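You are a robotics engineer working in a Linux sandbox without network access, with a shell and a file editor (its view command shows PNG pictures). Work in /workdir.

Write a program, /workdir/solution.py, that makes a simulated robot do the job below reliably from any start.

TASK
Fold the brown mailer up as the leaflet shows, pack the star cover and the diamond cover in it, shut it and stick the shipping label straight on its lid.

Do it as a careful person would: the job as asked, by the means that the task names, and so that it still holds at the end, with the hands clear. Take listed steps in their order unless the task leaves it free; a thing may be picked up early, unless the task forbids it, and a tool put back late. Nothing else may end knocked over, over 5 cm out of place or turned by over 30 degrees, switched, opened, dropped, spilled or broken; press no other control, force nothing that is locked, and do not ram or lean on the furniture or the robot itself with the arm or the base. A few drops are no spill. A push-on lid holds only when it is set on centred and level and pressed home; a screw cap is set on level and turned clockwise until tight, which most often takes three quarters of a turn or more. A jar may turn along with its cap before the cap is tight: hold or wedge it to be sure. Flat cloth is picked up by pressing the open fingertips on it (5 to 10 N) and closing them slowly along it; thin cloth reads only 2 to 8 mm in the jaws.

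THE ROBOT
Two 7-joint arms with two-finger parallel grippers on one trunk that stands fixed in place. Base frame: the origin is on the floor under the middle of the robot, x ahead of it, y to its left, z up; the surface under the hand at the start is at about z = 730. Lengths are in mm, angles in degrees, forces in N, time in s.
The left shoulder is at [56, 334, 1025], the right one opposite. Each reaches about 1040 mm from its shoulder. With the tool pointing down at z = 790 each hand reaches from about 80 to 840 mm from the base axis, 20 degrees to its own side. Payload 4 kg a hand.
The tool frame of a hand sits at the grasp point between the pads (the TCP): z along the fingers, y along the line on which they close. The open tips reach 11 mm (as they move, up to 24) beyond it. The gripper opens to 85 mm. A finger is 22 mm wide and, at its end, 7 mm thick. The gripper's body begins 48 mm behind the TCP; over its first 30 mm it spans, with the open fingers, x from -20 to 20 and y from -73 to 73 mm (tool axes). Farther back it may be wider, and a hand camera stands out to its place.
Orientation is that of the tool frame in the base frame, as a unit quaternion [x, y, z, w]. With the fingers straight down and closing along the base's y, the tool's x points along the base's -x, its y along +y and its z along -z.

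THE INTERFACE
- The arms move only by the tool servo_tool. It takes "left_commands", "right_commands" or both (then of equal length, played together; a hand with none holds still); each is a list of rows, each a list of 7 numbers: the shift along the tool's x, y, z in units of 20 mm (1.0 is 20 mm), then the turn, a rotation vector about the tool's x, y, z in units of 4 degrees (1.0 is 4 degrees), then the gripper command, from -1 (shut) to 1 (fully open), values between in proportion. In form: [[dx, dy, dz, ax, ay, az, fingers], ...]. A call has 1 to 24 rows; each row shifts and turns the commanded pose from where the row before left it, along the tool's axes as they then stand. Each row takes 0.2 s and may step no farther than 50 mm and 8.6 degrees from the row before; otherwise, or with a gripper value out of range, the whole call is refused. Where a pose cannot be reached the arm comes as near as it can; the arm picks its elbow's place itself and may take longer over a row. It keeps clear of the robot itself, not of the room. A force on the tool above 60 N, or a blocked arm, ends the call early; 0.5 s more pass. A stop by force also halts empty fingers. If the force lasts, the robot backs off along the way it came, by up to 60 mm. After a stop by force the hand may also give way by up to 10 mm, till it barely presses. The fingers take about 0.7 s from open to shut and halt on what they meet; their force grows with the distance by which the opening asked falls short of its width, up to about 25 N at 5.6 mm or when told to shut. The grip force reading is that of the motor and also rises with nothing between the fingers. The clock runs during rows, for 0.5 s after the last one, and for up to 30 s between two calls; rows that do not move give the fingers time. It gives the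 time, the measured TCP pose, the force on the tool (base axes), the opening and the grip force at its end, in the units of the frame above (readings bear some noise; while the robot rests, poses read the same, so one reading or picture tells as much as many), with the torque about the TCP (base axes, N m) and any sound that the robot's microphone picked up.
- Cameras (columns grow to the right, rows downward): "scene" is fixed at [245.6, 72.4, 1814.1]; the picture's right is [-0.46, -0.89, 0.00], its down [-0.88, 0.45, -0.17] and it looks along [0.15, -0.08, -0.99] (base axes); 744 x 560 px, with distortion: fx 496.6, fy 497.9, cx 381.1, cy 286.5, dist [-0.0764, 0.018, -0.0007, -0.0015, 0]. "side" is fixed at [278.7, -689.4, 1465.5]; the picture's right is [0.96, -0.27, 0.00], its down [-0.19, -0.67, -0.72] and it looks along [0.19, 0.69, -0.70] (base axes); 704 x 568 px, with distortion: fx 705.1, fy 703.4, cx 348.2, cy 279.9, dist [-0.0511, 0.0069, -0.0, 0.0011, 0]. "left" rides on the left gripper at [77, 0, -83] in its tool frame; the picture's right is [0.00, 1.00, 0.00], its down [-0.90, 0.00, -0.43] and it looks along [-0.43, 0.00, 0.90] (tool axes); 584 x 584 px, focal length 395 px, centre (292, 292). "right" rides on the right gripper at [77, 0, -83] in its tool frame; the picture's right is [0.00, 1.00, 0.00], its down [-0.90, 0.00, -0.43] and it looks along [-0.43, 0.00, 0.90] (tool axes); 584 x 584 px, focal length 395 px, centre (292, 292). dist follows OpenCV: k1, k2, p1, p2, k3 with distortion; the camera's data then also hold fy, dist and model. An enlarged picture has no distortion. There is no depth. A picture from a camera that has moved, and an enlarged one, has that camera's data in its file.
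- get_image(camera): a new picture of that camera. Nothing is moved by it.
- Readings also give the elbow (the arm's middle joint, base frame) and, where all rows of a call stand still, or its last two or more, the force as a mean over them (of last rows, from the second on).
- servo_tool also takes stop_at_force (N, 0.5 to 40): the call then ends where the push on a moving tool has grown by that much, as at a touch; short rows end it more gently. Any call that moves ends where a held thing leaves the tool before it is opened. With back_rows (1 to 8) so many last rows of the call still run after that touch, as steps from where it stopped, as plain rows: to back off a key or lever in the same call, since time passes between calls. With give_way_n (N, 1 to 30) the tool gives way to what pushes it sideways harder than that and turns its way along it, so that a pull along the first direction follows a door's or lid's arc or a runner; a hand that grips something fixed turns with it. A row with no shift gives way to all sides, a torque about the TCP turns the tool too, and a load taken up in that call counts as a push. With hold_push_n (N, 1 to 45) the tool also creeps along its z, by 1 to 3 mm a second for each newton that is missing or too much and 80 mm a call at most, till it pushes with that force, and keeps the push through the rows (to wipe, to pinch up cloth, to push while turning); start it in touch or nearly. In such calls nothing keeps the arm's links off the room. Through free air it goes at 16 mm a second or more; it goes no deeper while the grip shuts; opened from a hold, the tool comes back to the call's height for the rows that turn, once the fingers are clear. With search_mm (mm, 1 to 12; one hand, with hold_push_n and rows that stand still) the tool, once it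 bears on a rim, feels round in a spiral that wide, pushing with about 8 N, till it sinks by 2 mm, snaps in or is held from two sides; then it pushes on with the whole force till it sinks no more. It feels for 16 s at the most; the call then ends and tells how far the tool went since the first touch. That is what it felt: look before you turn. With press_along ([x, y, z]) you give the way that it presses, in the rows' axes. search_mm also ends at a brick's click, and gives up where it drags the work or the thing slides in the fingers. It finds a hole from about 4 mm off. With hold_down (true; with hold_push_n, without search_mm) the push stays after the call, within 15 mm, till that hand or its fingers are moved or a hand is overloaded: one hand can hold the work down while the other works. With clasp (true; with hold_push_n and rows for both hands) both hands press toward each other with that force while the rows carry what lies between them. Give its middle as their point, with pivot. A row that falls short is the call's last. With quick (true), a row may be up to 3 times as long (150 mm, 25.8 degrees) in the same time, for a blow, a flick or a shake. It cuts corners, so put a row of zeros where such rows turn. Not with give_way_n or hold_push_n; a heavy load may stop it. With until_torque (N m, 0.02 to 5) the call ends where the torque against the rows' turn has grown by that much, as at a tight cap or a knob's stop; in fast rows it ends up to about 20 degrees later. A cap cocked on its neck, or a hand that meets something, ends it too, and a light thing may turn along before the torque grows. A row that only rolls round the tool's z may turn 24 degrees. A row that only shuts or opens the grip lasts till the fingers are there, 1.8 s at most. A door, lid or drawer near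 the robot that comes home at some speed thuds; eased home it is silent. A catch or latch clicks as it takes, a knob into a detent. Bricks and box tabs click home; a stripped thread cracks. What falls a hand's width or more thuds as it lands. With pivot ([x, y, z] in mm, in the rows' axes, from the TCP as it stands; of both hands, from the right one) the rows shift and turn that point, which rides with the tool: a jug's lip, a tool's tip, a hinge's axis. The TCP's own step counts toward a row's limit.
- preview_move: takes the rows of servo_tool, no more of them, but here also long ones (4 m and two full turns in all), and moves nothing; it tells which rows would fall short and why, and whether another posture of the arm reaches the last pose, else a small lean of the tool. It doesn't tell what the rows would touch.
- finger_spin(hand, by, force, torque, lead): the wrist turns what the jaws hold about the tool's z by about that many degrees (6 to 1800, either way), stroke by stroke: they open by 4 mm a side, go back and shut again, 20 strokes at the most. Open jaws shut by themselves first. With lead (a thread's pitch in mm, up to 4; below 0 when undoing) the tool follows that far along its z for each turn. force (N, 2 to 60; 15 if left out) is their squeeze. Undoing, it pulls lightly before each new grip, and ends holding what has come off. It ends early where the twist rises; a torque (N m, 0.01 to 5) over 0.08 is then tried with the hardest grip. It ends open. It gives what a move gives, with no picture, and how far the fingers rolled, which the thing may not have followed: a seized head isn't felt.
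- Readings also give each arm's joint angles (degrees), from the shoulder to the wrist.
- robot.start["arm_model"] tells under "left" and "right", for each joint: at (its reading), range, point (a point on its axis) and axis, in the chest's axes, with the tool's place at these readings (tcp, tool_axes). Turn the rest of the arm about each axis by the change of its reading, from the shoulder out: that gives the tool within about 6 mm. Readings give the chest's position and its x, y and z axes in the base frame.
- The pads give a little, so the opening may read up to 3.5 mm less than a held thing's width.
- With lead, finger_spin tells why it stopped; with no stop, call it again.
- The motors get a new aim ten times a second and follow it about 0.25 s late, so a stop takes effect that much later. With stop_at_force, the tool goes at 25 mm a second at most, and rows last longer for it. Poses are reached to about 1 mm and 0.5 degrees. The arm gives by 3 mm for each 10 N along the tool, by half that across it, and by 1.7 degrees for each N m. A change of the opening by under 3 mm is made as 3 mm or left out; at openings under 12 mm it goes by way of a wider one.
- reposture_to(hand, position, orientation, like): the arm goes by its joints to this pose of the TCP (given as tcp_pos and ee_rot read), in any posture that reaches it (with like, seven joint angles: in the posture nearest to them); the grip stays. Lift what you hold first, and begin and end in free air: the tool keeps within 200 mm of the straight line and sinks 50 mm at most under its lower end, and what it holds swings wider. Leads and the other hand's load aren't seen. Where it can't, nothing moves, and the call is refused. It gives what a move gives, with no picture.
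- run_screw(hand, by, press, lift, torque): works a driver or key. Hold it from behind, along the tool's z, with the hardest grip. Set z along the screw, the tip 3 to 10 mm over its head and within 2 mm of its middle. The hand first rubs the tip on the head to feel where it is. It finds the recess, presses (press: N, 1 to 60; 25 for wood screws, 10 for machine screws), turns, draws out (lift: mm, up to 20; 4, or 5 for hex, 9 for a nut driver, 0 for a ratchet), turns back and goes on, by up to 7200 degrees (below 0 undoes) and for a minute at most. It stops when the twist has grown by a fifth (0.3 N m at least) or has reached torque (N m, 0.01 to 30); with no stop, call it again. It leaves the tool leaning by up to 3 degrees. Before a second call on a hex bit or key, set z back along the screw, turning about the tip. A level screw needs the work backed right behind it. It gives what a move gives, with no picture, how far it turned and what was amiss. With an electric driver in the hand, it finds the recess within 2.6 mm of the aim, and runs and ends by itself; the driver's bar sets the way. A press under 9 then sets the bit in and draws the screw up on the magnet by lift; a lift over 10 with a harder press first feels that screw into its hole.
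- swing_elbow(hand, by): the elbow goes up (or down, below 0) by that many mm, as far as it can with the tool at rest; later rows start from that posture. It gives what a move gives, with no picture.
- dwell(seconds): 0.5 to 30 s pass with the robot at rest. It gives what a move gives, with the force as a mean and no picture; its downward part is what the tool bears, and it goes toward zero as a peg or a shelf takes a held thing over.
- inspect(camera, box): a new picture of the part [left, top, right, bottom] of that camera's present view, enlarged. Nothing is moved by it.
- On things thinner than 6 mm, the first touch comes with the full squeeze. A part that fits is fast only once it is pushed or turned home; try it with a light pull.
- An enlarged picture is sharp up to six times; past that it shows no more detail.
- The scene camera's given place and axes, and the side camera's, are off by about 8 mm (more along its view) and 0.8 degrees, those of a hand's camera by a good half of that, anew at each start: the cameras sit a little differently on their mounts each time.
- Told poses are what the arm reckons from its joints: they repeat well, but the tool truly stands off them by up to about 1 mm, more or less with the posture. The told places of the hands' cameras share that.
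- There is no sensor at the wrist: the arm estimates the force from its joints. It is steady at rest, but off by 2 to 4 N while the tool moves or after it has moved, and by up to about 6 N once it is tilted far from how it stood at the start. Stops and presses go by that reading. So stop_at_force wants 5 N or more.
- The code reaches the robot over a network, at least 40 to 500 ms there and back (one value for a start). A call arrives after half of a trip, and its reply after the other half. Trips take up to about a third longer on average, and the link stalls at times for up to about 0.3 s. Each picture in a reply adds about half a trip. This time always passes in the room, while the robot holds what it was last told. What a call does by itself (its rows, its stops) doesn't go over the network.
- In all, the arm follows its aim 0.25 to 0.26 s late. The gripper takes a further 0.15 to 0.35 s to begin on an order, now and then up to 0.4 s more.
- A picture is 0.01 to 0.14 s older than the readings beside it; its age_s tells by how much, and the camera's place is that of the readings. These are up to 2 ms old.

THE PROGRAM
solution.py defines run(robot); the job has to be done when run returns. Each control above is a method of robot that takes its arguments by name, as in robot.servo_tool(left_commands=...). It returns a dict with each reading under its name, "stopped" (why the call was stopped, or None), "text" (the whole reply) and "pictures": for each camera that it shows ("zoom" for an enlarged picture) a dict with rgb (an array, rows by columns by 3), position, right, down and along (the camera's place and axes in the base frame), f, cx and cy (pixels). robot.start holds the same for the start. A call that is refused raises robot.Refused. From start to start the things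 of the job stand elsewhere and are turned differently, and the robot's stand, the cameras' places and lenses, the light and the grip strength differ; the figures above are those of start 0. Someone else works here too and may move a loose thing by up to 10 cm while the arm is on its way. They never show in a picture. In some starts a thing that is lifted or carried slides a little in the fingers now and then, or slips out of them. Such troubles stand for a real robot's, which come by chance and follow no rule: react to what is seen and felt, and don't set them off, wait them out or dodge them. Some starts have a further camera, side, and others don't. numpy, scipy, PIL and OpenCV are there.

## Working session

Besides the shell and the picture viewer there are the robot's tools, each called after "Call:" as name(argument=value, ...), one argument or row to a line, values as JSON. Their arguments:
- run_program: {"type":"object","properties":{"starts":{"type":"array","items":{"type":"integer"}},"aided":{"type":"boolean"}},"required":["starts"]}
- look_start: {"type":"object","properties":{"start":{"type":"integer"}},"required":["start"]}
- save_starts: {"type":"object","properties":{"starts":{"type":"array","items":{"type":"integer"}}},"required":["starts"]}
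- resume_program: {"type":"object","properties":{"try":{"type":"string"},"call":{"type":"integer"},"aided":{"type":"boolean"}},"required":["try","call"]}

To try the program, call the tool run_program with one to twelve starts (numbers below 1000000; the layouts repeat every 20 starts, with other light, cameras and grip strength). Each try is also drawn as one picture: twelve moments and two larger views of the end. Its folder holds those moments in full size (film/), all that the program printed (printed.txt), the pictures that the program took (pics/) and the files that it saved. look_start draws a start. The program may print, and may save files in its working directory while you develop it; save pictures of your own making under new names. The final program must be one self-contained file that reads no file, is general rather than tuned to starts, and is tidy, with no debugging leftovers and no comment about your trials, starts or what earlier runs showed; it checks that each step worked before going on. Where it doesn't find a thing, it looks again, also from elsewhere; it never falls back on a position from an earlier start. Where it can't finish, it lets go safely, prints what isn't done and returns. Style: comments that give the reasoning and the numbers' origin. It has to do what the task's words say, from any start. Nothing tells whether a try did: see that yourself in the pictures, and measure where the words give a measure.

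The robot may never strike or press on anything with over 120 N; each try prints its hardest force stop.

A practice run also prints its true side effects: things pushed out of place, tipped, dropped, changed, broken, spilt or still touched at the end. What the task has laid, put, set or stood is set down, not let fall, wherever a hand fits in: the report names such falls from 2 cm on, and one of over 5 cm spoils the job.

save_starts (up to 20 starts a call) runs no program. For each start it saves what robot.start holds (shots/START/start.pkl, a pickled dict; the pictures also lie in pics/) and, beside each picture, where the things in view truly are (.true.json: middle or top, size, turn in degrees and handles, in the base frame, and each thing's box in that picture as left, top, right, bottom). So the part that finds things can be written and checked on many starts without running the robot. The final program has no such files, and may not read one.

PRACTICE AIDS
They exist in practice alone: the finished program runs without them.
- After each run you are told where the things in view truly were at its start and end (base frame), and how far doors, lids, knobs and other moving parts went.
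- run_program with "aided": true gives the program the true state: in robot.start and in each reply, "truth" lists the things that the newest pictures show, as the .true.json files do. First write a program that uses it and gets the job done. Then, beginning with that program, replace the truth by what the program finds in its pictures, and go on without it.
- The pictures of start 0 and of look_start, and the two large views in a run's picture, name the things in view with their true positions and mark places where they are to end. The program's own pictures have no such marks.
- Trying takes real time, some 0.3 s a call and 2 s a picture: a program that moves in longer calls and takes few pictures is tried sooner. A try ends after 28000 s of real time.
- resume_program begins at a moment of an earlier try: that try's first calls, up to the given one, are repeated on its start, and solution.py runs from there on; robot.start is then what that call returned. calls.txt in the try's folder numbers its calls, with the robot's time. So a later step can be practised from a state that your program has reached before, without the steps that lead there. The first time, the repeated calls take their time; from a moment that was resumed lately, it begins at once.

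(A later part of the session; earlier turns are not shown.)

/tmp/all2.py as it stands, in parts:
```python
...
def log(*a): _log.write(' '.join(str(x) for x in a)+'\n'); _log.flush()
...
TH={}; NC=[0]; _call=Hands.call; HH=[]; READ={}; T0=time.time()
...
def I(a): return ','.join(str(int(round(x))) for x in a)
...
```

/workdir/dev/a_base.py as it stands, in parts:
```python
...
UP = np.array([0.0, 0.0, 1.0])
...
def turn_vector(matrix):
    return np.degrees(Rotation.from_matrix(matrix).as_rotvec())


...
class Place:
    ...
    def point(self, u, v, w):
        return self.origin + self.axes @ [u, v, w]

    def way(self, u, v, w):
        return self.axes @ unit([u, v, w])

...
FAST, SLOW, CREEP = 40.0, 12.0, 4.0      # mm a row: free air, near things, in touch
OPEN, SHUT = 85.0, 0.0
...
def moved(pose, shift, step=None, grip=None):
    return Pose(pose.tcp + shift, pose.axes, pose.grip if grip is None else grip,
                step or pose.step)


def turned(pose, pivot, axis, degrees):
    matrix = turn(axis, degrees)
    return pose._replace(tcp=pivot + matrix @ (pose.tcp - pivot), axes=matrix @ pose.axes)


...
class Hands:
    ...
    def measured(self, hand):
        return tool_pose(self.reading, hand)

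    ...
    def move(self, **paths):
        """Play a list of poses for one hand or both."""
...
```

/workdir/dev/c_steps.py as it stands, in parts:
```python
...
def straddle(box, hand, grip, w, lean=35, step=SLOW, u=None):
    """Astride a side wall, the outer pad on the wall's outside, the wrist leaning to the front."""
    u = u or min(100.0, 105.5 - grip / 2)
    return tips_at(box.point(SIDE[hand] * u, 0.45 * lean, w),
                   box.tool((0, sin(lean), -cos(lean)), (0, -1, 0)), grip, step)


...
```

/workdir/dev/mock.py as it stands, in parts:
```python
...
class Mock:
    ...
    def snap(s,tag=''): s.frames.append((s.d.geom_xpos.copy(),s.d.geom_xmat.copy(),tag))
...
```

Call:
run_program(
  starts=[0,2,4,5,12,17],
  aided=true,
)

```text
start 0: the program ran to its end; ended at 351 s after 150 calls; force stops 1, the hardest at 62 N; side effects: none; picture: runs/048_start0/film.png
truly, at the start (base frame, mm): brown mailer middle [464.0, -7.0, 740.0], turned -44.0 degrees; star cover middle [434.0, 310.0, 748.0], turned -90.0 degrees; brown mailer inside top [467.0, -5.0, 742.0], turned -44.0 degrees; diamond cover middle [435.0, 400.0, 748.0], turned -90.0 degrees; shipping label middle [424.0, -315.0, 814.0], turned -90.0 degrees; brown mailer right front ear middle [493.0, -158.0, 740.0], turned to -0.0 degrees (shut 90.0, open 0.0); label feeder middle [461.0, -315.0, 776.0], turned -90.0 degrees; brown mailer right wall top middle [586.0, -126.0, 740.0], turned to 0.0 degrees (shut 90.0, open 0.0); brown mailer right outer wall middle [561.0, -102.0, 740.0], turned to -0.0 degrees (shut 90.0, open 0.0); brown mailer right inner wall middle [610.0, -150.0, 740.0], turned to 0.0 degrees (shut 90.0, open 0.0); brown mailer front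 wall middle [402.0, -71.0, 740.0], turned to 0.0 degrees (shut 90.0, open 0.0); brown mailer right back ear middle [615.0, -32.0, 740.0], turned to 0.0 degrees (shut 90.0, open 0.0); white work board middle [487.0, 19.0, 734.0], turned -90.0 degrees; brown mailer left lid wing middle [504.0, 200.0, 740.0], turned to 0.0 degrees (shut 90.0, open 0.0); brown mailer back wall middle [526.0, 56.0, 740.0], turned to -0.0 degrees (shut 90.0, open 0.0); brown mailer left back ear middle [435.0, 143.0, 740.0], turned to 0.0 degrees (shut 90.0, open 0.0)
truly, at the end (base frame, mm): brown mailer middle [507.0, 7.0, 740.0], turned -90.0 degrees; star cover middle [434.0, 310.0, 748.0], turned -90.0 degrees; brown mailer inside top [511.0, 7.0, 742.0], turned -90.0 degrees; diamond cover middle [435.0, 400.0, 748.0], turned -90.0 degrees; shipping label middle [424.0, -315.0, 814.0], turned -90.0 degrees; brown mailer right inner wall middle [508.0, -107.0, 809.0], turned to 71.5 degrees (shut 90.0, open 0.0); brown mailer left front ear middle [469.0, 116.0, 774.0], turned to 70.0 degrees (shut 90.0, open 0.0); brown mailer lid middle [602.0, 8.0, 850.0], turned to -27.0 degrees (shut 90.0, open 0.0); brown mailer right front ear middle [471.0, -95.0, 774.0], turned to 85.0 degrees (shut 90.0, open 0.0); brown mailer left lid wing middle [604.0, 123.0, 849.0], turned to -8.0 degrees (shut 90.0, open 0.0); brown mailer front wall middle [446.0, 7.0, 771.0], turned to 82.0 degrees (shut 90.0, open 0.0); brown mailer right lid wing middle [602.0, -108.0, 851.0], turned to 0.0 degrees (shut 90.0, open 0.0); brown mailer right wall top middle [508.0, -135.0, 794.0], turned to 32.9 degrees (shut 90.0, open 0.0); brown mailer left back ear middle [544.0, 116.0, 773.0], turned to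 70.1 degrees (shut 90.0, open 0.0); brown mailer right back ear middle [543.0, -95.0, 773.0], turned to 85.2 degrees (shut 90.0, open 0.0); brown mailer right outer wall middle [508.0, -116.0, 765.0], turned to 51.8 degrees (shut 90.0, open 0.0)
truly, parts that move: brown mailer right front ear turns from 90 (shut) to 0 (open) degrees: -0 at the start, -9.2 to 159.2 on the way, 85 at the end; brown mailer right wall top turns from 90 (shut) to 0 (open) degrees: 0 at the start, 0 to 63.6 on the way, 32.9 at the end; brown mailer right outer wall turns from 90 (shut) to 0 (open) degrees: -0 at the start, -0 to 90.4 on the way, 51.8 at the end; brown mailer right inner wall turns from 90 (shut) to 0 (open) degrees: 0 at the start, 0 to 118.6 on the way, 71.5 at the end; brown mailer front wall turns from 90 (shut) to 0 (open) degrees: 0 at the start, 0 to 142.1 on the way, 82 at the end; brown mailer right back ear turns from 90 (shut) to 0 (open) degrees: 0 at the start, -38.8 to 158.5 on the way, 85.2 at the end; brown mailer left lid wing turns from 90 (shut) to 0 (open) degrees: 0 at the start, -9.8 to 1 on the way, -8 at the end; brown mailer back wall turns from 90 (shut) to 0 (open) degrees: -0 at the start, -0 to 149.7 on the way, 92.3 at the end
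Trying to fold the right side: its tabs did not click home
Trying to fold the right side: stopped in row 17 (right hand): the force on the tool passed its limit at 62 N (the readings are from after the stop); the commanded pose is now the measured one
Not done: fold the right side, fold the left side, fold the left wing, fold the right wing, fold the tuck flap, pack the first cover, pack the second cover, shut the lid, peel off the label, stick on the label

start 2: the program ran to its end; ended at 156 s after 74 calls; force stops 0; side effects: none; picture: runs/048_start2/film.png
truly, at the start (base frame, mm): brown mailer middle [349.0, 9.0, 740.0], turned -90.0 degrees; star cover middle [379.0, 299.0, 748.0], turned -90.0 degrees; brown mailer inside top [353.0, 9.0, 742.0], turned -90.0 degrees; diamond cover middle [379.0, 389.0, 748.0], turned -90.0 degrees; shipping label middle [373.0, -326.0, 814.0], turned -90.0 degrees; brown mailer left inner wall middle [349.0, 213.0, 740.0], turned to 0.0 degrees (shut 90.0, open 0.0); brown mailer left back ear middle [437.0, 135.0, 740.0], turned to 0.0 degrees (shut 90.0, open 0.0); brown mailer left wall top middle [349.0, 179.0, 740.0], turned to 0.0 degrees (shut 90.0, open 0.0); brown mailer left lid wing middle [526.0, 125.0, 740.0], turned to 0.0 degrees (shut 90.0, open 0.0); brown mailer left outer wall middle [349.0, 144.0, 740.0], turned to -0.0 degrees (shut 90.0, open 0.0); brown mailer right back ear middle [437.0, -116.0, 740.0], turned to 0.0 degrees (shut 90.0, open 0.0); brown mailer right lid wing middle [526.0, -106.0, 740.0], turned to 0.0 degrees (shut 90.0, open 0.0); brown mailer right outer wall middle [349.0, -126.0, 740.0], turned to -0.0 degrees (shut 90.0, open 0.0); brown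 mailer right wall top middle [349.0, -161.0, 740.0], turned to 0.0 degrees (shut 90.0, open 0.0); brown mailer back wall middle [438.0, 9.0, 740.0], turned to -0.0 degrees (shut 90.0, open 0.0); brown mailer right inner wall middle [349.0, -195.0, 740.0], turned to 0.0 degrees (shut 90.0, open 0.0)
truly, at the end (base frame, mm): brown mailer middle [439.0, 34.0, 740.0], turned -90.0 degrees; star cover middle [379.0, 299.0, 748.0], turned -90.0 degrees; brown mailer inside top [443.0, 34.0, 742.0], turned -90.0 degrees; diamond cover middle [379.0, 389.0, 748.0], turned -90.0 degrees; shipping label middle [373.0, -326.0, 814.0], turned -90.0 degrees; label feeder middle [410.0, -326.0, 776.0], turned -90.0 degrees; brown mailer right inner wall middle [439.0, -170.0, 742.0], turned to 1.1 degrees (shut 90.0, open 0.0); brown mailer left inner wall middle [438.0, 238.0, 741.0], turned to -0.0 degrees (shut 90.0, open 0.0); brown mailer right lid wing middle [548.0, -81.0, 847.0], turned to 0.6 degrees (shut 90.0, open 0.0); brown mailer left lid wing middle [552.0, 149.0, 843.0], turned to -15.5 degrees (shut 90.0, open 0.0); brown mailer left wall top middle [438.0, 204.0, 741.0], turned to 0.8 degrees (shut 90.0, open 0.0); brown mailer right wall top middle [439.0, -136.0, 741.0], turned to 1.1 degrees (shut 90.0, open 0.0); brown mailer left back ear middle [504.0, 160.0, 769.0], turned to 1.7 degrees (shut 90.0, open 0.0); brown mailer right back ear middle [506.0, -91.0, 769.0], turned to -1.0 degrees (shut 90.0, open 0.0); brown mailer right front ear middle [368.0, -92.0, 768.0], turned to -3.0 degrees (shut 90.0, open 0.0); brown mailer left front ear middle [368.0, 159.0, 768.0], turned to -3.0 degrees (shut 90.0, open 0.0)
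truly, parts that move: brown mailer left inner wall turns from 90 (shut) to 0 (open) degrees: 0 at the start, 0 to 0 on the way, -0 at the end; brown mailer left back ear turns from 90 (shut) to 0 (open) degrees: 0 at the start, -7.4 to 22 on the way, 1.7 at the end; brown mailer left wall top turns from 90 (shut) to 0 (open) degrees: 0 at the start, 0 to 0.9 on the way, 0.8 at the end; brown mailer left lid wing turns from 90 (shut) to 0 (open) degrees: 0 at the start, -44.2 to 0.2 on the way, -15.5 at the end; brown mailer left outer wall turns from 90 (shut) to 0 (open) degrees: -0 at the start, -0 to 4.2 on the way, -0 at the end; brown mailer right back ear turns from 90 (shut) to 0 (open) degrees: 0 at the start, -1 to 0.1 on the way, -1 at the end; brown mailer right lid wing turns from 90 (shut) to 0 (open) degrees: 0 at the start, 0 to 0.6 on the way, 0.6 at the end; brown mailer right outer wall turns from 90 (shut) to 0 (open) degrees: -0 at the start, -0 to 0.5 on the way, 0.2 at the end
Trying to fold the left ears: the front wall is not in the right hand's fingers
Trying to fold the left ears: row 5 steps farther than a row can; nothing moved
Not done: fold the left ears, fold the right ears, fold the right side, fold the left side, fold the left wing, fold the right wing, fold the tuck flap, pack the first cover, pack the second cover, shut the lid, peel off the label, stick on the label

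start 4: the program ran to its end; ended at 608 s after 279 calls; force stops 0; side effects: none; picture: runs/048_start4/film.png
truly, at the start (base frame, mm): brown mailer middle [499.0, -167.0, 740.0], turned -91.0 degrees; star cover middle [533.0, 123.0, 748.0], turned -91.0 degrees; brown mailer inside top [503.0, -167.0, 742.0], turned -91.0 degrees; diamond cover middle [534.0, 213.0, 748.0], turned -91.0 degrees; shipping label middle [519.0, -502.0, 814.0], turned -91.0 degrees; brown mailer right inner wall middle [497.0, -371.0, 740.0], turned to 0.0 degrees (shut 90.0, open 0.0); brown mailer right wall top middle [497.0, -336.0, 740.0], turned to 0.0 degrees (shut 90.0, open 0.0); label feeder middle [556.0, -502.0, 776.0], turned -91.0 degrees; brown mailer right outer wall middle [498.0, -301.0, 740.0], turned to -0.0 degrees (shut 90.0, open 0.0); brown mailer left inner wall middle [502.0, 38.0, 740.0], turned to 0.0 degrees (shut 90.0, open 0.0); brown mailer left wall top middle [501.0, 3.0, 740.0], turned to 0.0 degrees (shut 90.0, open 0.0); brown mailer right front ear middle [410.0, -291.0, 740.0], turned to -0.0 degrees (shut 90.0, open 0.0); brown mailer left outer wall middle [501.0, -32.0, 740.0], turned to -0.0 degrees (shut 90.0, open 0.0); brown mailer left front ear middle [413.0, -40.0, 740.0], turned to -0.0 degrees (shut 90.0, open 0.0); brown mailer right back ear middle [585.0, -293.0, 740.0], turned to 0.0 degrees (shut 90.0, open 0.0); brown mailer left back ear middle [589.0, -42.0, 740.0], turned to 0.0 degrees (shut 90.0, open 0.0)
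truly, at the end (base frame, mm): brown mailer middle [486.0, -151.0, 740.0], turned -89.0 degrees; star cover middle [484.0, -149.0, 751.0], turned 1.0 degrees; brown mailer inside top [490.0, -151.0, 742.0], turned -89.0 degrees; diamond cover middle [486.0, -149.0, 770.0], turned 1.0 degrees; shipping label middle [482.0, -162.0, 803.0], turned -89.0 degrees; label feeder middle [556.0, -502.0, 776.0], turned -91.0 degrees; brown mailer left wall top middle [484.0, -51.0, 804.0], turned to 83.4 degrees (shut 90.0, open 0.0); brown mailer right wall top middle [488.0, -252.0, 804.0], turned to 87.5 degrees (shut 90.0, open 0.0); brown mailer left outer wall middle [484.0, -48.0, 772.0], turned to 89.6 degrees (shut 90.0, open 0.0); brown mailer right outer wall middle [488.0, -255.0, 772.0], turned to 89.6 degrees (shut 90.0, open 0.0); brown mailer left inner wall middle [484.0, -55.0, 773.0], turned to 95.9 degrees (shut 90.0, open 0.0); brown mailer left back ear middle [515.0, -51.0, 770.0], turned to 89.5 degrees (shut 90.0, open 0.0); brown mailer right front ear middle [456.0, -252.0, 771.0], turned to 89.5 degrees (shut 90.0, open 0.0); brown mailer left lid wing middle [485.0, -62.0, 778.0], turned to 95.5 degrees (shut 90.0, open 0.0); brown mailer left front ear middle [451.0, -52.0, 771.0], turned to 89.5 degrees (shut 90.0, open 0.0); brown mailer right inner wall middle [488.0, -248.0, 773.0], turned to 91.8 degrees (shut 90.0, open 0.0)
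truly, parts that move: brown mailer right inner wall turns from 90 (shut) to 0 (open) degrees: 0 at the start, 0 to 93.3 on the way, 91.8 at the end; brown mailer right wall top turns from 90 (shut) to 0 (open) degrees: 0 at the start, 0 to 88.8 on the way, 87.5 at the end; brown mailer right outer wall turns from 90 (shut) to 0 (open) degrees: -0 at the start, -0 to 90.4 on the way, 89.6 at the end; brown mailer left inner wall turns from 90 (shut) to 0 (open) degrees: 0 at the start, 0 to 98 on the way, 95.9 at the end; brown mailer left wall top turns from 90 (shut) to 0 (open) degrees: 0 at the start, 0 to 95.2 on the way, 83.4 at the end; brown mailer right front ear turns from 90 (shut) to 0 (open) degrees: -0 at the start, -9.4 to 159.6 on the way, 89.5 at the end; brown mailer left outer wall turns from 90 (shut) to 0 (open) degrees: -0 at the start, -0.1 to 90.4 on the way, 89.6 at the end; brown mailer left front ear turns from 90 (shut) to 0 (open) degrees: -0 at the start, -9.4 to 159.9 on the way, 89.5 at the end
The mailer is folded, packed, shut and labelled.

start 5: the program ran to its end; ended at 98 s after 62 calls; force stops 0; side effects: none; picture: runs/048_start5/film.png
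truly, at the start (base frame, mm): brown mailer middle [545.0, -111.0, 740.0], turned 145.0 degrees; star cover middle [482.0, 147.0, 748.0], turned -90.0 degrees; brown mailer inside top [543.0, -114.0, 742.0], turned 145.0 degrees; diamond cover middle [483.0, 237.0, 748.0], turned -90.0 degrees; shipping label middle [471.0, -478.0, 814.0], turned -90.0 degrees; brown mailer left lid wing middle [539.0, -322.0, 740.0], turned to 0.0 degrees (shut 90.0, open 0.0); label feeder middle [508.0, -478.0, 776.0], turned -90.0 degrees; brown mailer left back ear middle [598.0, -255.0, 740.0], turned to 0.0 degrees (shut 90.0, open 0.0); brown mailer lid middle [444.0, -256.0, 740.0], turned to -0.0 degrees (shut 90.0, open 0.0); brown mailer tuck flap middle [397.0, -325.0, 740.0], turned to -0.0 degrees (shut 90.0, open 0.0); brown mailer back wall middle [494.0, -184.0, 740.0], turned to -0.0 degrees (shut 90.0, open 0.0); brown mailer left outer wall middle [656.0, -188.0, 740.0], turned to -0.0 degrees (shut 90.0, open 0.0); brown mailer left wall top middle [685.0, -208.0, 740.0], turned to 0.0 degrees (shut 90.0, open 0.0); white work board middle [535.0, -143.0, 734.0], turned -90.0 degrees; brown mailer left inner wall middle [713.0, -227.0, 740.0], turned to 0.0 degrees (shut 90.0, open 0.0); brown mailer right lid wing middle [349.0, -191.0, 740.0], turned to 0.0 degrees (shut 90.0, open 0.0)
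truly, at the end (base frame, mm): brown mailer middle [529.0, -96.0, 740.0], turned 175.0 degrees; star cover middle [482.0, 147.0, 748.0], turned -90.0 degrees; brown mailer inside top [529.0, -99.0, 742.0], turned 175.0 degrees; diamond cover middle [483.0, 237.0, 748.0], turned -90.0 degrees; shipping label middle [471.0, -478.0, 814.0], turned -90.0 degrees; brown mailer left back ear middle [647.0, -193.0, 740.0], turned to -0.0 degrees (shut 90.0, open 0.0); brown mailer left outer wall middle [664.0, -107.0, 740.0], turned to 0.0 degrees (shut 90.0, open 0.0); brown mailer right lid wing middle [400.0, -262.0, 741.0], turned to 0.0 degrees (shut 90.0, open 0.0); brown mailer left wall top middle [699.0, -110.0, 741.0], turned to 0.0 degrees (shut 90.0, open 0.0); brown mailer right back ear middle [397.0, -172.0, 741.0], turned to 0.0 degrees (shut 90.0, open 0.0); white work board middle [535.0, -143.0, 734.0], turned -90.0 degrees; brown mailer back wall middle [522.0, -184.0, 740.0], turned to -0.0 degrees (shut 90.0, open 0.0); brown mailer left inner wall middle [733.0, -112.0, 741.0], turned to -0.0 degrees (shut 90.0, open 0.0); brown mailer left lid wing middle [630.0, -281.0, 741.0], turned to 0.0 degrees (shut 90.0, open 0.0); brown mailer lid middle [515.0, -271.0, 740.0], turned to 0.0 degrees (shut 90.0, open 0.0); brown mailer left front ear middle [662.0, -19.0, 740.0], turned to 0.0 degrees (shut 90.0, open 0.0)
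truly, parts that move: brown mailer left lid wing turns from 90 (shut) to 0 (open) degrees: 0 at the start, 0 to 0 on the way, 0 at the end; brown mailer left back ear turns from 90 (shut) to 0 (open) degrees: 0 at the start, 0 to 0 on the way, -0 at the end; brown mailer lid turns from 90 (shut) to 0 (open) degrees: -0 at the start, -0 to -0 on the way, 0 at the end; brown mailer tuck flap turns from 90 (shut) to 0 (open) degrees: -0 at the start, -0 to -0 on the way, 0 at the end; brown mailer back wall turns from 90 (shut) to 0 (open) degrees: -0 at the start, -0 to -0 on the way, -0 at the end; brown mailer left outer wall turns from 90 (shut) to 0 (open) degrees: -0 at the start, -0 to -0 on the way, 0 at the end; brown mailer left wall top turns from 90 (shut) to 0 (open) degrees: 0 at the start, 0 to 0 on the way, 0 at the end; brown mailer left inner wall turns from 90 (shut) to 0 (open) degrees: 0 at the start, 0 to 0 on the way, -0 at the end
Trying to fold the front and back walls: left hand out of reach, approached as far as the arm can: row 1 (row 1: joint 4 at its end (1 is at the shoulder); short by 25.0 mm and 5.0 degrees)
Trying to fold the front and back walls: left hand out of reach, approached as far as the arm can: row 1 (row 1: joint 4 at its end (1 is at the shoulder); short by 24.0 mm and 5.0 degrees)
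Not done: fold the front and back walls, fold the left ears, fold the right ears, fold the right side, fold the left side, fold the left wing, fold the right wing, fold the tuck flap, pack the first cover, pack the second cover, shut the lid, peel off the label, stick on the label

start 12: the program ran to its end; ended at 293 s after 139 calls; force stops 1, the hardest at 60 N; side effects: none; picture: runs/048_start12/film.png
truly, at the start (base frame, mm): brown mailer middle [395.0, 74.0, 740.0], turned -90.0 degrees; star cover middle [425.0, 364.0, 748.0], turned -90.0 degrees; brown mailer inside top [399.0, 74.0, 742.0], turned -90.0 degrees; diamond cover middle [425.0, 454.0, 748.0], turned -90.0 degrees; shipping label middle [418.0, -261.0, 814.0], turned -90.0 degrees; brown mailer right back ear middle [482.0, -51.0, 740.0], turned to 0.0 degrees (shut 90.0, open 0.0); brown mailer right outer wall middle [394.0, -61.0, 740.0], turned to -0.0 degrees (shut 90.0, open 0.0); brown mailer right wall top middle [394.0, -96.0, 740.0], turned to 0.0 degrees (shut 90.0, open 0.0); brown mailer right inner wall middle [394.0, -130.0, 740.0], turned to 0.0 degrees (shut 90.0, open 0.0); brown mailer right lid wing middle [571.0, -41.0, 740.0], turned to 0.0 degrees (shut 90.0, open 0.0); brown mailer back wall middle [484.0, 74.0, 740.0], turned to -0.0 degrees (shut 90.0, open 0.0); white work board middle [480.0, 74.0, 734.0], turned -90.0 degrees; brown mailer right front ear middle [307.0, -51.0, 740.0], turned to -0.0 degrees (shut 90.0, open 0.0); label feeder middle [455.0, -261.0, 776.0], turned -90.0 degrees; brown mailer lid middle [571.0, 74.0, 740.0], turned to -0.0 degrees (shut 90.0, open 0.0); brown mailer front wall middle [306.0, 74.0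, 740.0], turned to 0.0 degrees (shut 90.0, open 0.0)
truly, at the end (base frame, mm): brown mailer middle [508.0, 52.0, 740.0], turned -90.0 degrees; star cover middle [425.0, 364.0, 748.0], turned -90.0 degrees; brown mailer inside top [512.0, 52.0, 742.0], turned -90.0 degrees; diamond cover middle [425.0, 454.0, 748.0], turned -90.0 degrees; shipping label middle [419.0, -261.0, 814.0], turned -90.0 degrees; brown mailer right inner wall middle [508.0, -62.0, 809.0], turned to 72.1 degrees (shut 90.0, open 0.0); brown mailer left front ear middle [470.0, 161.0, 774.0], turned to 68.4 degrees (shut 90.0, open 0.0); brown mailer lid middle [600.0, 52.0, 851.0], turned to -28.4 degrees (shut 90.0, open 0.0); brown mailer right front ear middle [471.0, -50.0, 774.0], turned to 85.5 degrees (shut 90.0, open 0.0); brown mailer left lid wing middle [606.0, 166.0, 848.0], turned to -15.5 degrees (shut 90.0, open 0.0); brown mailer front wall middle [446.0, 52.0, 771.0], turned to 81.0 degrees (shut 90.0, open 0.0); brown mailer right wall top middle [508.0, -91.0, 794.0], turned to 33.7 degrees (shut 90.0, open 0.0); brown mailer right lid wing middle [601.0, -63.0, 851.0], turned to 0.0 degrees (shut 90.0, open 0.0); brown mailer left back ear middle [544.0, 161.0, 772.0], turned to 67.8 degrees (shut 90.0, open 0.0); brown mailer right back ear middle [543.0, -49.0, 772.0], turned to 86.6 degrees (shut 90.0, open 0.0); brown mailer right outer wall middle [508.0, -71.0, 765.0], turned to 51.8 degrees (shut 90.0, open 0.0)
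truly, parts that move: brown mailer right back ear turns from 90 (shut) to 0 (open) degrees: 0 at the start, -50.2 to 158 on the way, 86.6 at the end; brown mailer right outer wall turns from 90 (shut) to 0 (open) degrees: -0 at the start, -0 to 90.4 on the way, 51.8 at the end; brown mailer right wall top turns from 90 (shut) to 0 (open) degrees: 0 at the start, 0 to 64.4 on the way, 33.7 at the end; brown mailer right inner wall turns from 90 (shut) to 0 (open) degrees: 0 at the start, 0 to 121.8 on the way, 72.1 at the end; brown mailer right lid wing turns from 90 (shut) to 0 (open) degrees: 0 at the start, 0 to 0 on the way, 0 at the end; brown mailer back wall turns from 90 (shut) to 0 (open) degrees: -0 at the start, -0 to 152.6 on the way, 92.3 at the end; brown mailer right front ear turns from 90 (shut) to 0 (open) degrees: -0 at the start, -9.6 to 161.9 on the way, 85.5 at the end; brown mailer lid turns from 90 (shut) to 0 (open) degrees: -0 at the start, -54.8 to 0.5 on the way, -28.4 at the end
Trying to fold the right side: its tabs did not click home
Trying to fold the right side: stopped in row 24 (right hand): the force on the tool passed its limit at 60 N (the readings are from after the stop); the commanded pose is now the measured one
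Not done: fold the right side, fold the left side, fold the left wing, fold the right wing, fold the tuck flap, pack the first cover, pack the second cover, shut the lid, peel off the label, stick on the label

start 17: the program ran to its end; ended at 316 s after 149 calls; force stops 0; side effects: none; picture: runs/048_start17/film.png
truly, at the start (base frame, mm): brown mailer middle [409.0, 63.0, 740.0], turned -113.0 degrees; star cover middle [421.0, 351.0, 748.0], turned -90.0 degrees; brown mailer inside top [412.0, 62.0, 742.0], turned -113.0 degrees; diamond cover middle [421.0, 441.0, 748.0], turned -90.0 degrees; shipping label middle [416.0, -274.0, 814.0], turned -90.0 degrees; brown mailer right lid wing middle [527.0, -112.0, 740.0], turned to 0.0 degrees (shut 90.0, open 0.0); brown mailer right back ear middle [441.0, -86.0, 740.0], turned to 0.0 degrees (shut 90.0, open 0.0); brown mailer lid middle [571.0, -5.0, 740.0], turned to -0.0 degrees (shut 90.0, open 0.0); brown mailer tuck flap middle [648.0, -38.0, 740.0], turned to -0.0 degrees (shut 90.0, open 0.0); brown mailer back wall middle [491.0, 29.0, 740.0], turned to -0.0 degrees (shut 90.0, open 0.0); label feeder middle [453.0, -274.0, 776.0], turned -90.0 degrees; brown mailer left inner wall middle [488.0, 251.0, 740.0], turned to 0.0 degrees (shut 90.0, open 0.0); white work board middle [477.0, 61.0, 734.0], turned -90.0 degrees; brown mailer left wall top middle [474.0, 220.0, 740.0], turned to 0.0 degrees (shut 90.0, open 0.0); brown mailer right outer wall middle [356.0, -61.0, 740.0], turned to -0.0 degrees (shut 90.0, open 0.0); brown mailer right wall top middle [343.0, -93.0, 740.0], turned to 0.0 degrees (shut 90.0, open 0.0)
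truly, at the end (base frame, mm): brown mailer middle [518.0, 76.0, 740.0], turned -90.0 degrees; star cover middle [422.0, 351.0, 748.0], turned -90.0 degrees; brown mailer inside top [522.0, 75.0, 742.0], turned -90.0 degrees; diamond cover middle [422.0, 441.0, 748.0], turned -90.0 degrees; shipping label middle [416.0, -274.0, 814.0], turned -90.0 degrees; brown mailer right inner wall middle [517.0, -51.0, 805.0], turned to 70.8 degrees (shut 90.0, open 0.0); brown mailer left front ear middle [483.0, 176.0, 774.0], turned to 88.4 degrees (shut 90.0, open 0.0); brown mailer right front ear middle [481.0, -27.0, 774.0], turned to 82.6 degrees (shut 90.0, open 0.0); brown mailer right lid wing middle [608.0, -40.0, 852.0], turned to 0.2 degrees (shut 90.0, open 0.0); brown mailer left lid wing middle [613.0, 190.0, 849.0], turned to -11.4 degrees (shut 90.0, open 0.0); brown mailer right wall top middle [517.0, -76.0, 785.0], turned to 35.5 degrees (shut 90.0, open 0.0); brown mailer right back ear middle [551.0, -28.0, 772.0], turned to 83.4 degrees (shut 90.0, open 0.0); brown mailer left back ear middle [552.0, 177.0, 772.0], turned to 85.9 degrees (shut 90.0, open 0.0); brown mailer lid middle [608.0, 75.0, 851.0], turned to -28.0 degrees (shut 90.0, open 0.0); brown mailer front wall middle [456.0, 76.0, 772.0], turned to 82.8 degrees (shut 90.0, open 0.0); brown mailer right outer wall middle [517.0, -52.0, 761.0], turned to 40.6 degrees (shut 90.0, open 0.0)
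truly, parts that move: brown mailer right lid wing turns from 90 (shut) to 0 (open) degrees: 0 at the start, 0 to 0.2 on the way, 0.2 at the end; brown mailer right back ear turns from 90 (shut) to 0 (open) degrees: 0 at the start, -51.8 to 156 on the way, 83.4 at the end; brown mailer lid turns from 90 (shut) to 0 (open) degrees: -0 at the start, -55.7 to 0.5 on the way, -28 at the end; brown mailer tuck flap turns from 90 (shut) to 0 (open) degrees: -0 at the start, -0 to -0 on the way, 0 at the end; brown mailer back wall turns from 90 (shut) to 0 (open) degrees: -0 at the start, -0 to 153.1 on the way, 92.4 at the end; brown mailer left inner wall turns from 90 (shut) to 0 (open) degrees: 0 at the start, 0 to 1.3 on the way, 1 at the end; brown mailer left wall top turns from 90 (shut) to 0 (open) degrees: 0 at the start, 0 to 1.2 on the way, 0.9 at the end; brown mailer right outer wall turns from 90 (shut) to 0 (open) degrees: -0 at the start, -0 to 90.4 on the way, 40.6 at the end
Trying to fold the right side: its tabs did not click home
Trying to fold the right side: stopped in row 7 (right hand): the held thing left the tool; the commanded pose is now the measured one
Not done: fold the right side, fold the left side, fold the left wing, fold the right wing, fold the tuck flap, pack the first cover, pack the second cover, shut the lid, peel off the label, stick on the label
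```

```bash
cd /workdir; for s in 0 12 17 4; do echo "## $s"; awk '/=== fold the right side/{c++} c==1' runs/048_start$s/log.txt | grep -vE 'hold_ears:[89]|approach|stand_back|let_go|hold_side' | cut -c1-190 | head -$((s==4?22:11)); done
```

```text
## 0
=== fold the right side 
   SEE 115 ag 0.84 err [0.6 0.3] 0.1 lw=0/-8
[118 256s] hold_ears:11 l:d0,0,4 F-5,-1,11 w2.7 bw=92 fw=85 lbe=90 M=(508,32,740)-91 
[119 258s] fold_side:21 l:d1,0,4 F-3,-1,12 w3.3 r:d1,0,-1 F1,2,0 w0.0 low=18 M=(508,36,772)-91t18 
[120 260s] fold_side:22 l:d1,0,4 F-3,-2,11 w3.3 r:d0,0,0 F1,0,0 w0.0  
[121 261s] fold_side:23 l:d2,0,4 F-1,-1,10 w3.3 r:d0,0,0 F1,0,-1 w0.0 low=6 riw=5 row=45 rwt=6 M=(508,31,742)-91t1 
[122 266s] fold_side:25 l:d2,0,4 F-1,-2,10 w3.3 r:d1,-1,0 F0,-2,2 w38.7 rbe=90 riw=12 row=90 rwt=28 M=(509,31,741)-91 
[123 271s] fold_side:29 l:d2,1,5 F-1,-1,11 w3.3 r:d1,-3,0 F0,-6,5 w24.3 riw=103 rwt=64 M=(511,32,740)-90 
  stopped: row 3 (right hand): the held thing left the tool; the commanded 
[126 280s] fold_side:37 l:d2,0,5 F-1,-2,10 w3.3 r:d1,0,0 F0,1,-2 w14.1 riw=118 rwt=57 M=(510,32,741)-90 
  stopped: row 6 (right hand): the held thing left the tool; the commanded 
## 12
=== fold the right side 
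   SEE 104 ag 0.78 err [0.9 0.6] -0.7 lw=0/-16
[107 208s] hold_ears:11 l:d0,0,5 F-6,-1,11 w2.7 bw=92 fw=88 M=(508,87,740)-90 
[108 210s] fold_side:21 l:d1,1,5 F-6,0,12 w3.2 r:d-1,1,0 F0,1,0 w0.0 low=18 M=(508,92,773)-91t18 
[109 211s] fold_side:22 l:d1,1,5 F-5,0,13 w3.2 r:d-1,0,0 F-2,3,0 w0.0 M=(509,92,773)-91t18 
[110 213s] fold_side:23 l:d2,0,5 F-7,-1,12 w3.2 r:d-1,0,0 F-2,0,0 w0.0 low=6 riw=5 row=46 rwt=6 M=(509,87,741)-91t1 
[111 217s] fold_side:25 l:d2,0,5 F-5,0,13 w3.2 r:d-1,-1,1 F-1,-2,1 w38.4 rbe=90 rfe=90 riw=12 row=90 rwt=27 M=(510,87,740)-91 
[112 221s] fold_side:29 l:d3,0,6 F-4,0,12 w3.2 r:d-1,-1,1 F-3,-3,3 w30.8 riw=97 rwt=63 M=(511,88,740)-90 
  stopped: row 3 (right hand): the held thing left the tool; the commanded 
[115 229s] fold_side:37 l:d3,0,5 F-3,-2,9 w2.7 r:d0,0,-1 F-3,0,-1 w13.3 riw=116 rwt=59 M=(512,87,741)-90 
  stopped: row 6 (right hand): the held thing left the tool; the commanded 
## 17
=== fold the right side 
   SEE 104 ag 0.81 err [-0.8 -1. ] -0.7 lbe=92/86 lw=0/-11
[107 209s] hold_ears:11 l:d-1,0,5 F-6,0,9 w2.9 bw=92 fw=89 M=(509,76,740)-90 
[108 210s] fold_side:21 l:d0,0,5 F-2,-1,9 w3.2 r:d-1,0,0 F0,2,1 w0.0 low=18 M=(509,80,773)-91t18 
[109 212s] fold_side:22 l:d0,1,5 F-2,1,10 w3.2 r:d0,0,0 F1,1,0 w0.0  
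[110 214s] fold_side:23 l:d0,0,6 F-2,2,9 w3.2 r:d0,0,1 F0,-1,-1 w0.0 low=6 rbe=88 riw=5 row=46 rwt=6 M=(509,75,742)-91t1 
[111 218s] fold_side:25 l:d1,-1,5 F-1,1,9 w3.2 r:d0,0,0 F-1,-2,0 w38.4 lfe=90 rbe=90 rfe=90 riw=12 row=90 rwt=27 M=(509,75,741)-91 
[112 222s] fold_side:29 l:d1,0,5 F-1,1,8 w3.2 r:d0,-1,1 F0,1,6 w30.4 riw=96 rwt=65 M=(512,76,740)-90 
  stopped: row 3 (right hand): the held thing left the tool; the commanded 
[115 231s] fold_side:37 r:d0,0,-1 F-2,4,0 w12.8 riw=112 
  stopped: row 6 (right hand): the held thing left the tool; the commanded 
## 4
=== fold the right side 
   SEE 92 ag 0.81 err [-0.1 -0.8] -0.3 lw=0/-9
[95 213s] hold_ears:11 l:d-1,0,0 F0,1,2 w2.7 bw=92 fw=92 M=(506,-159,740)-93 
[96 215s] fold_side:21 l:d0,2,0 F0,0,3 w3.3 r:d-1,0,0 F0,-1,1 w0.0 low=18 M=(508,-152,773)-92t18 
[97 217s] fold_side:22 r:d0,0,-1 F0,-1,1 w0.0  
[98 218s] fold_side:23 l:d0,2,0 F0,1,5 w3.3 r:d0,0,0 F1,-1,-1 w0.0 low=5 riw=5 row=44 rwt=6 M=(508,-158,742)-92t1 
[99 223s] fold_side:25 r:d0,0,0 F1,-4,2 w38.4 rbe=90 rfe=90 riw=12 row=90 rwt=24 M=(507,-157,740)-93 
  stopped: row 11 (right hand): the held thing left the tool; the commanded
[101 228s] fold_side:29 r:d1,-2,5 F0,-5,12 w30.9 riw=84 rwt=76 M=(510,-159,740)-91 
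  ! 102 heard: click, click
[103 235s] fold_side:37 r:d1,-1,0 F-1,-1,0 w12.9 riw=90 rwt=89 M=(509,-160,740)-92 
[104 237s] fold_side:47 l:d0,0,0 F0,0,-1 w30.0 lbe=87 low=3 M=(509,-158,740)-92 
[105 238s] fold_side:47 r:d0,-1,0 F-1,-2,0 w30.0  
[106 240s] fold_side:48 l:d0,0,0 F1,1,0 w30.0 r:d1,-1,0 F1,-1,0 w30.0  
   SEE 110 ag 0.89 err [-0.8 -0.6] 0.5 fw=91 bw=91 lw=0/-9 row=90/90 rwt=90/89 riw=90/91
--- step 5 ends at call 110, real 536s q -42,72,-74,104,16,33,75 -69,77,-75,80,15,77,96
=== fold the left side 
   SEE 114 ag 0.88 err [-0.6 -0.6] 0.6 lw=0/-9
[118 257s] fold_side:21 l:d0,1,0 F0,-1,-1 w0.0 r:d1,0,-1 F-1,-2,-1 w9.6 M=(508,-165,774)-91t19 
[119 259s] fold_side:22 l:d1,0,-1 F1,0,-1 w0.0  
[120 260s] fold_side:23 l:d0,1,-1 F-1,2,-4 w0.0 r:d1,-1,2 F0,-2,7 w9.6 liw=5 low=44 lwt=6 M=(509,-160,742)-91t1 
[121 265s] fold_side:25 l:d1,1,0 F0,4,-1 w38.4 lbe=90 liw=12 low=90 lwt=24 M=(508,-160,741)-91 
```

```bash
cd /workdir; for s in 2 0; do echo "## $s"; awk '/=== fold the front/{c++} /=== fold the right ears/{exit} c==1' runs/048_start$s/log.txt | grep -vE 'approach|stand_back|let_go' | cut -c1-170 | head -$((s==2?36:25)); done
```

```text
## 2
=== fold the front and back walls 
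[23 42s] slide_blank:16 l:d0,-1,1 F2,0,1 w0.0 r:d-1,0,0 F-1,0,0 w0.0 M=(315,11,740)-90 B=(434,9,734)-90 
   SEE 27 ag 0.97 err [1.3 0.6] -0.6
   SEE 31 ag 0.95 err [1.3 0.6] -0.6
[32 55s] raise_front_wall:17 l:d0,0,9 F-2,1,25 w52.2 r:d-2,-1,-1 F-2,0,1 w64.0  
[33 59s] raise_front_wall:18 l:d0,0,9 F-2,1,25 w52.2 r:d-4,-1,-1 F-6,0,1 w64.8 fw=72 M=(316,11,740)-90 
[34 63s] raise_front_wall:20 l:d0,0,9 F-2,1,25 w52.2 r:d-1,-1,-1 F1,0,1 w3.0 fw=74 
  stopped: row 4 (left hand): the held thing left the tool; the commanded p
[36 66s] raise_front_wall:21 l:d0,0,0 F-1,1,-2 w50.3 M=(317,11,741)-91t1 
[37 70s] fold_walls:11 r:d2,0,3 F-4,0,7 w3.3 fw=136 M=(402,-3,740)-90 
[38 73s] fold_walls:13 l:d0,0,0 F-1,0,-7 w0.0 lfe=-3 rfe=-3 
[40 83s] fold_walls:16 r:d0,0,0 F-1,2,0 w3.3 fw=66 lfe=-1 rfe=-1 M=(404,30,784)-91t11 
[41 85s] fold_walls:18 l:d0,1,0 F-1,2,-7 w0.0 lbe=8 M=(404,19,786)-95t7 
[42 88s] fold_walls:19 l:d5,6,-4 F4,6,-13 w0.0 r:d5,3,18 F1,-5,31 w4.8 bw=18 fw=144 lbe=20 lfe=-13 lw=-42 low=4 l=-4 rfe=-12 M=(395,19,763)-91t23 
[43 91s] fold_walls:21 l:d-3,0,-1 F-7,2,-8 w0.0 r:d-1,3,14 F-6,-6,28 w3.3 bw=7 fw=96 lbe=15 lfe=-4 lw=-44 l=3 rfe=-5 M=(397,18,754)-92t14 
[44 94s] fold_walls:24 l:d0,0,0 F-4,-1,-8 w0.0 r:d-1,2,14 F-2,1,0 w40.0 bw=4 fw=83 lbe=9 lw=-20 low=0 l=0 M=(397,4,757)-92t7 
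[45 95s] fold_walls:25 l:d0,0,0 F-4,-1,-9 w0.0 r:d0,0,1 F-1,1,-1 w40.0 M=(397,3,760)-92t7 
[46 100s] fold_walls:27 l:d-1,1,-2 F-3,-1,-14 w0.0 r:d-2,0,13 F-8,-4,30 w85.5 bw=25 lbe=22 low=2 M=(400,2,744)-93t3 
[47 103s] fold_walls:28 l:d14,4,16 F17,13,24 w0.0 r:d-3,0,10 F-11,-3,25 w87.3 bw=137 fw=81 lbe=-1 lw=-18 low=0 l=-31 M=(396,1,740)-91 
[49 118s] fold_walls:31 l:d-1,0,0 F-3,-2,-7 w0.0 r:d-3,0,10 F-10,-3,27 w87.3 bw=78 lbe=2 lw=-15 l=-17 
  stopped: row 4 (right hand): the held thing left the tool; the commanded 
[51 121s] fold_walls:33 l:d0,0,0 F-4,-1,-7 w0.0 r:d0,0,0 F-2,1,1 w85.1  
   SEE 55 ag 0.77 err [ 0.6 -0.4] 0.3 fw=81 bw=78 l=-17 lw=0/-15 rfe=0/-5
--- step 2 ends at call 55, real 285s q -71,64,-67,114,0,49,104 -68,76,-81,120,25,40,73
=== fold the left ears 
  ! 56 right hand out of reach, : row 4 (row 4: joint 4 at its end ; short by 18.0 mm and 1.0 degrees)
   SEE 59 ag 0.77 err [0.6 0.5] 0.2 lw=0/-15 rfe=0/-5
  ! 60 right hand out of reach, : row 2 (row 2: joint 4 at its end ; short by 9.0 mm and 0.0 degrees)
[61 134s] held_at:5 r:d0,-1,0 F-2,1,3 w30.0 bw=75 fw=53 rfe=-3 M=(425,31,765)-92t25 
[62 136s] held_at:6 r:d0,-1,0 F-3,1,4 w0.0 M=(437,35,762)-90t22 
PRINT Trying to fold the left ears: the front wall is not in the right hand's fingers
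=== fold the left ears again
   SEE 67 ag 0.30 err [-18.  -26.1] -0.0 lfe=0/-3 lbe=0/2 lw=0/-16
   SEE 72 ag 0.80 err [ 0.5 -0.6] -0.0 lfe=0 lbe=0/2 lw=0/-16
PRINT Trying to fold the left ears: row 5 steps farther than a row can; nothing moved
PRINT Not done: fold the left ears, fold the right ears, fold the right side, fold the left side, fold the left wing, fold the right wing, fold the tuck flap, pack the fi
## 0
=== fold the front and back walls 
[23 38s] slide_blank:16 l:d-1,-1,0 F-1,-1,0 w0.0 r:d0,-1,0 F1,1,-1 w0.0 M=(462,-4,740)-75 
   SEE 27 ag 0.06 err [-26.6  13.6] -13.0
   SEE 32 ag 0.95 err [1.  0.7] -0.5
[34 57s] slide_blank:16 l:d0,-2,0 F1,0,0 w0.0 r:d0,0,0 F1,0,-1 w0.0 M=(369,22,740)-90 
   SEE 38 ag 0.97 err [1.1 1.2] -0.9
   SEE 42 ag 0.92 err [1.2 1.7] -0.9
[43 70s] raise_front_wall:17 l:d0,0,9 F-2,4,29 w50.7 r:d-2,0,0 F0,0,1 w64.5  
[44 75s] raise_front_wall:18 l:d0,0,9 F-1,3,28 w51.9 r:d-4,0,0 F-4,1,0 w65.7 fw=72 M=(370,22,740)-90 
[45 78s] raise_front_wall:20 l:d0,0,9 F-1,3,28 w51.9 r:d-2,0,0 F0,0,-1 w3.3 fw=75 M=(370,21,740)-90 
  stopped: row 4 (left hand): the held thing left the tool; the commanded p
[47 82s] raise_front_wall:21 l:d0,0,0 F-1,-1,0 w49.5 M=(372,20,741)-91 
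[48 86s] fold_walls:11 r:d3,0,4 F1,2,9 w2.7 fw=136 M=(443,4,740)-91 
[49 88s] fold_walls:13 l:d0,0,1 F1,2,3 w0.0 r:d3,0,3 F1,1,8 w2.7 lfe=-3 rfe=-3 
[51 99s] fold_walls:16 r:d0,-1,1 F0,0,-2 w2.7 fw=57 lfe=-1 rfe=-1 M=(452,42,806)-91t15 
[52 101s] fold_walls:18 l:d0,1,-1 F1,5,2 w0.0 lbe=3 M=(449,27,809)-96t11 
[53 104s] fold_walls:19 l:d4,4,-1 F8,9,-3 w0.0 r:d-3,0,5 F-6,-4,12 w3.6 bw=49 fw=142 lbe=16 lfe=-9 lw=-10 l=-2 rfe=-9 M=(445,29,756)-94t15 
[54 107s] fold_walls:21 l:d0,0,0 F0,4,1 w0.0 r:d0,-1,0 F1,-1,1 w3.3 bw=26 fw=88 lbe=10 lfe=-1 lw=-8 l=0 rfe=-2 M=(452,29,747)-93t6 
[55 109s] fold_walls:24 r:d0,0,0 F0,0,0 w39.9 bw=22 fw=83 lbe=8 M=(449,27,749)-92t5 
[56 110s] fold_walls:25 r:d0,0,1 F2,1,-1 w39.9  
[57 115s] fold_walls:27 r:d-1,0,11 F-4,-2,21 w85.5 bw=39 lw=-6 M=(452,26,740)-93 
[58 118s] fold_walls:28 l:d12,4,14 F16,10,23 w0.0 r:d-1,1,10 F-5,-2,19 w86.1 bw=143 lbe=-15 l=-43 rbe=-15 M=(450,26,740)-92 
[60 133s] fold_walls:31 l:d0,0,0 F1,2,1 w0.0 r:d-1,1,10 F-4,-2,20 w86.1 bw=84 lbe=-17 lw=-8 l=-26 D=(434,400,748)-90 
[61 135s] fold_walls:33 r:d0,-1,1 F1,1,-2 w85.2  
   SEE 65 ag 0.79 err [0.9 0.9] -0.5 fw=83 bw=81 l=-23 lw=0/-8 rbe=0/-18
```

```bash
cd /workdir/dev; cat > x1.py <<'E'
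def x(b):
    H=b.hands; hand='right'; box=b.box; side=1
    def T(t): log('    ',t,H.reading['right_wrist_torque'],H.reading['right_gripper_force'],*[TH['right '+n]['now'] for n in('outer wall','wall top','inner wall')],I(turn_vector(H.measured(hand)[1]@H.told[hand].axes.T)))
    def canted(w, angle, grip=14):
        pose = straddle(box, hand, grip, 13, step=CREEP)
        return moved(turned(pose, box.point(side * 100, 0, 30), box.way(0, -side, 0), angle), (w - 13) * UP)
    H.told['right']=straddle(box,hand,30,17)
    H.move(right=[straddle(box, hand, grip, 18) for grip in (25, 20, 15, SHUT, SHUT, SHUT)]); T(0)
    for r in ((17,10,0),(17,10),(10,10),(3,10),(-5,10),(-6,8),(-6,6),(-6,4)):
        H.move(right=[canted(*r)]); T(r)
        if r==(-5,10): snap(b,'scene'); zoomsnap(b,'scene',box.point(100,0,50),110)
E
./gx.sh x1.py 048_start12 4 112; ls ../runs/048_start12/pics | grep side | head -2;  ls ../runs/048_start0/pics | grep side | head -2; ls ../runs/048_start17/pics | grep side | head -2; grep -o "'box': ([^)]*)" ../runs/048_start12/stage4.txt
```

```text
000_side.json
000_side.png
000_side.json
000_side.png
000_side.json
000_side.png
'box': ([508.3909478698651, 87.67220135976409, 738.7], -90.53484388318721)
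```

Call:
resume_program(
  try="048_start12",
  call=112,
  aided=true,
)

```text
start 12: the program ran to its end; ended at 231 s after 13 calls; force stops 0; side effects: po box left front ear is still touched; po box left back ear is still touched; po box right side is still touched; po box right roll is still touched; po box right inner is still touched; picture: runs/049_start12/film.png
truly, at the start (base frame, mm): brown mailer middle [395.0, 74.0, 740.0], turned -90.0 degrees; star cover middle [425.0, 364.0, 748.0], turned -90.0 degrees; brown mailer inside top [399.0, 74.0, 742.0], turned -90.0 degrees; diamond cover middle [425.0, 454.0, 748.0], turned -90.0 degrees; shipping label middle [418.0, -261.0, 814.0], turned -90.0 degrees; brown mailer right back ear middle [482.0, -51.0, 740.0], turned to 0.0 degrees (shut 90.0, open 0.0); brown mailer right outer wall middle [394.0, -61.0, 740.0], turned to -0.0 degrees (shut 90.0, open 0.0); brown mailer right wall top middle [394.0, -96.0, 740.0], turned to 0.0 degrees (shut 90.0, open 0.0); brown mailer right inner wall middle [394.0, -130.0, 740.0], turned to 0.0 degrees (shut 90.0, open 0.0); brown mailer right lid wing middle [571.0, -41.0, 740.0], turned to 0.0 degrees (shut 90.0, open 0.0); brown mailer back wall middle [484.0, 74.0, 740.0], turned to -0.0 degrees (shut 90.0, open 0.0); white work board middle [480.0, 74.0, 734.0], turned -90.0 degrees; brown mailer right front ear middle [307.0, -51.0, 740.0], turned to -0.0 degrees (shut 90.0, open 0.0); label feeder middle [455.0, -261.0, 776.0], turned -90.0 degrees; brown mailer lid middle [571.0, 74.0, 740.0], turned to -0.0 degrees (shut 90.0, open 0.0); brown mailer front wall middle [306.0, 74.0, 740.0], turned to 0.0 degrees (shut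 90.0, open 0.0)
truly, at the end (base frame, mm): brown mailer middle [511.0, 88.0, 740.0], turned -90.0 degrees; star cover middle [425.0, 364.0, 748.0], turned -90.0 degrees; brown mailer inside top [515.0, 88.0, 742.0], turned -90.0 degrees; diamond cover middle [425.0, 454.0, 748.0], turned -90.0 degrees; shipping label middle [419.0, -261.0, 814.0], turned -90.0 degrees; brown mailer right inner wall middle [511.0, -7.0, 776.0], turned to 114.1 degrees (shut 90.0, open 0.0); brown mailer right outer wall middle [511.0, -15.0, 772.0], turned to 90.4 degrees (shut 90.0, open 0.0); brown mailer left front ear middle [479.0, 188.0, 772.0], turned to 90.1 degrees (shut 90.0, open 0.0); brown mailer right front ear middle [478.0, -12.0, 772.0], turned to 90.0 degrees (shut 90.0, open 0.0); brown mailer right wall top middle [511.0, -12.0, 805.0], turned to 62.5 degrees (shut 90.0, open 0.0); brown mailer right back ear middle [542.0, -12.0, 770.0], turned to 90.0 degrees (shut 90.0, open 0.0); brown mailer left back ear middle [543.0, 188.0, 770.0], turned to 90.1 degrees (shut 90.0, open 0.0); brown mailer left outer wall middle [512.0, 223.0, 744.0], turned to 5.8 degrees (shut 90.0, open 0.0); brown mailer left wall top middle [512.0, 258.0, 747.0], turned to 0.9 degrees (shut 90.0, open 0.0); white work board middle [480.0, 74.0, 734.0], turned -90.0 degrees; brown mailer left inner wall middle [512.0, 292.0, 752.0], turned to 0.8 degrees (shut 90.0, open 0.0)
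truly, parts that move: brown mailer right back ear turns from 90 (shut) to 0 (open) degrees: 0 at the start, -50.2 to 158 on the way, 90 at the end; brown mailer right outer wall turns from 90 (shut) to 0 (open) degrees: -0 at the start, -0 to 90.4 on the way, 90.4 at the end; brown mailer right wall top turns from 90 (shut) to 0 (open) degrees: 0 at the start, 0 to 64.6 on the way, 62.5 at the end; brown mailer right inner wall turns from 90 (shut) to 0 (open) degrees: 0 at the start, 0 to 115.9 on the way, 114.1 at the end; brown mailer right lid wing turns from 90 (shut) to 0 (open) degrees: 0 at the start, 0 to 0 on the way, 0 at the end; brown mailer back wall turns from 90 (shut) to 0 (open) degrees: -0 at the start, -0 to 152.6 on the way, 92.4 at the end; brown mailer right front ear turns from 90 (shut) to 0 (open) degrees: -0 at the start, -9.6 to 161.9 on the way, 90 at the end; brown mailer lid turns from 90 (shut) to 0 (open) degrees: -0 at the start, -54.8 to 0.5 on the way, -27.9 at the end
```

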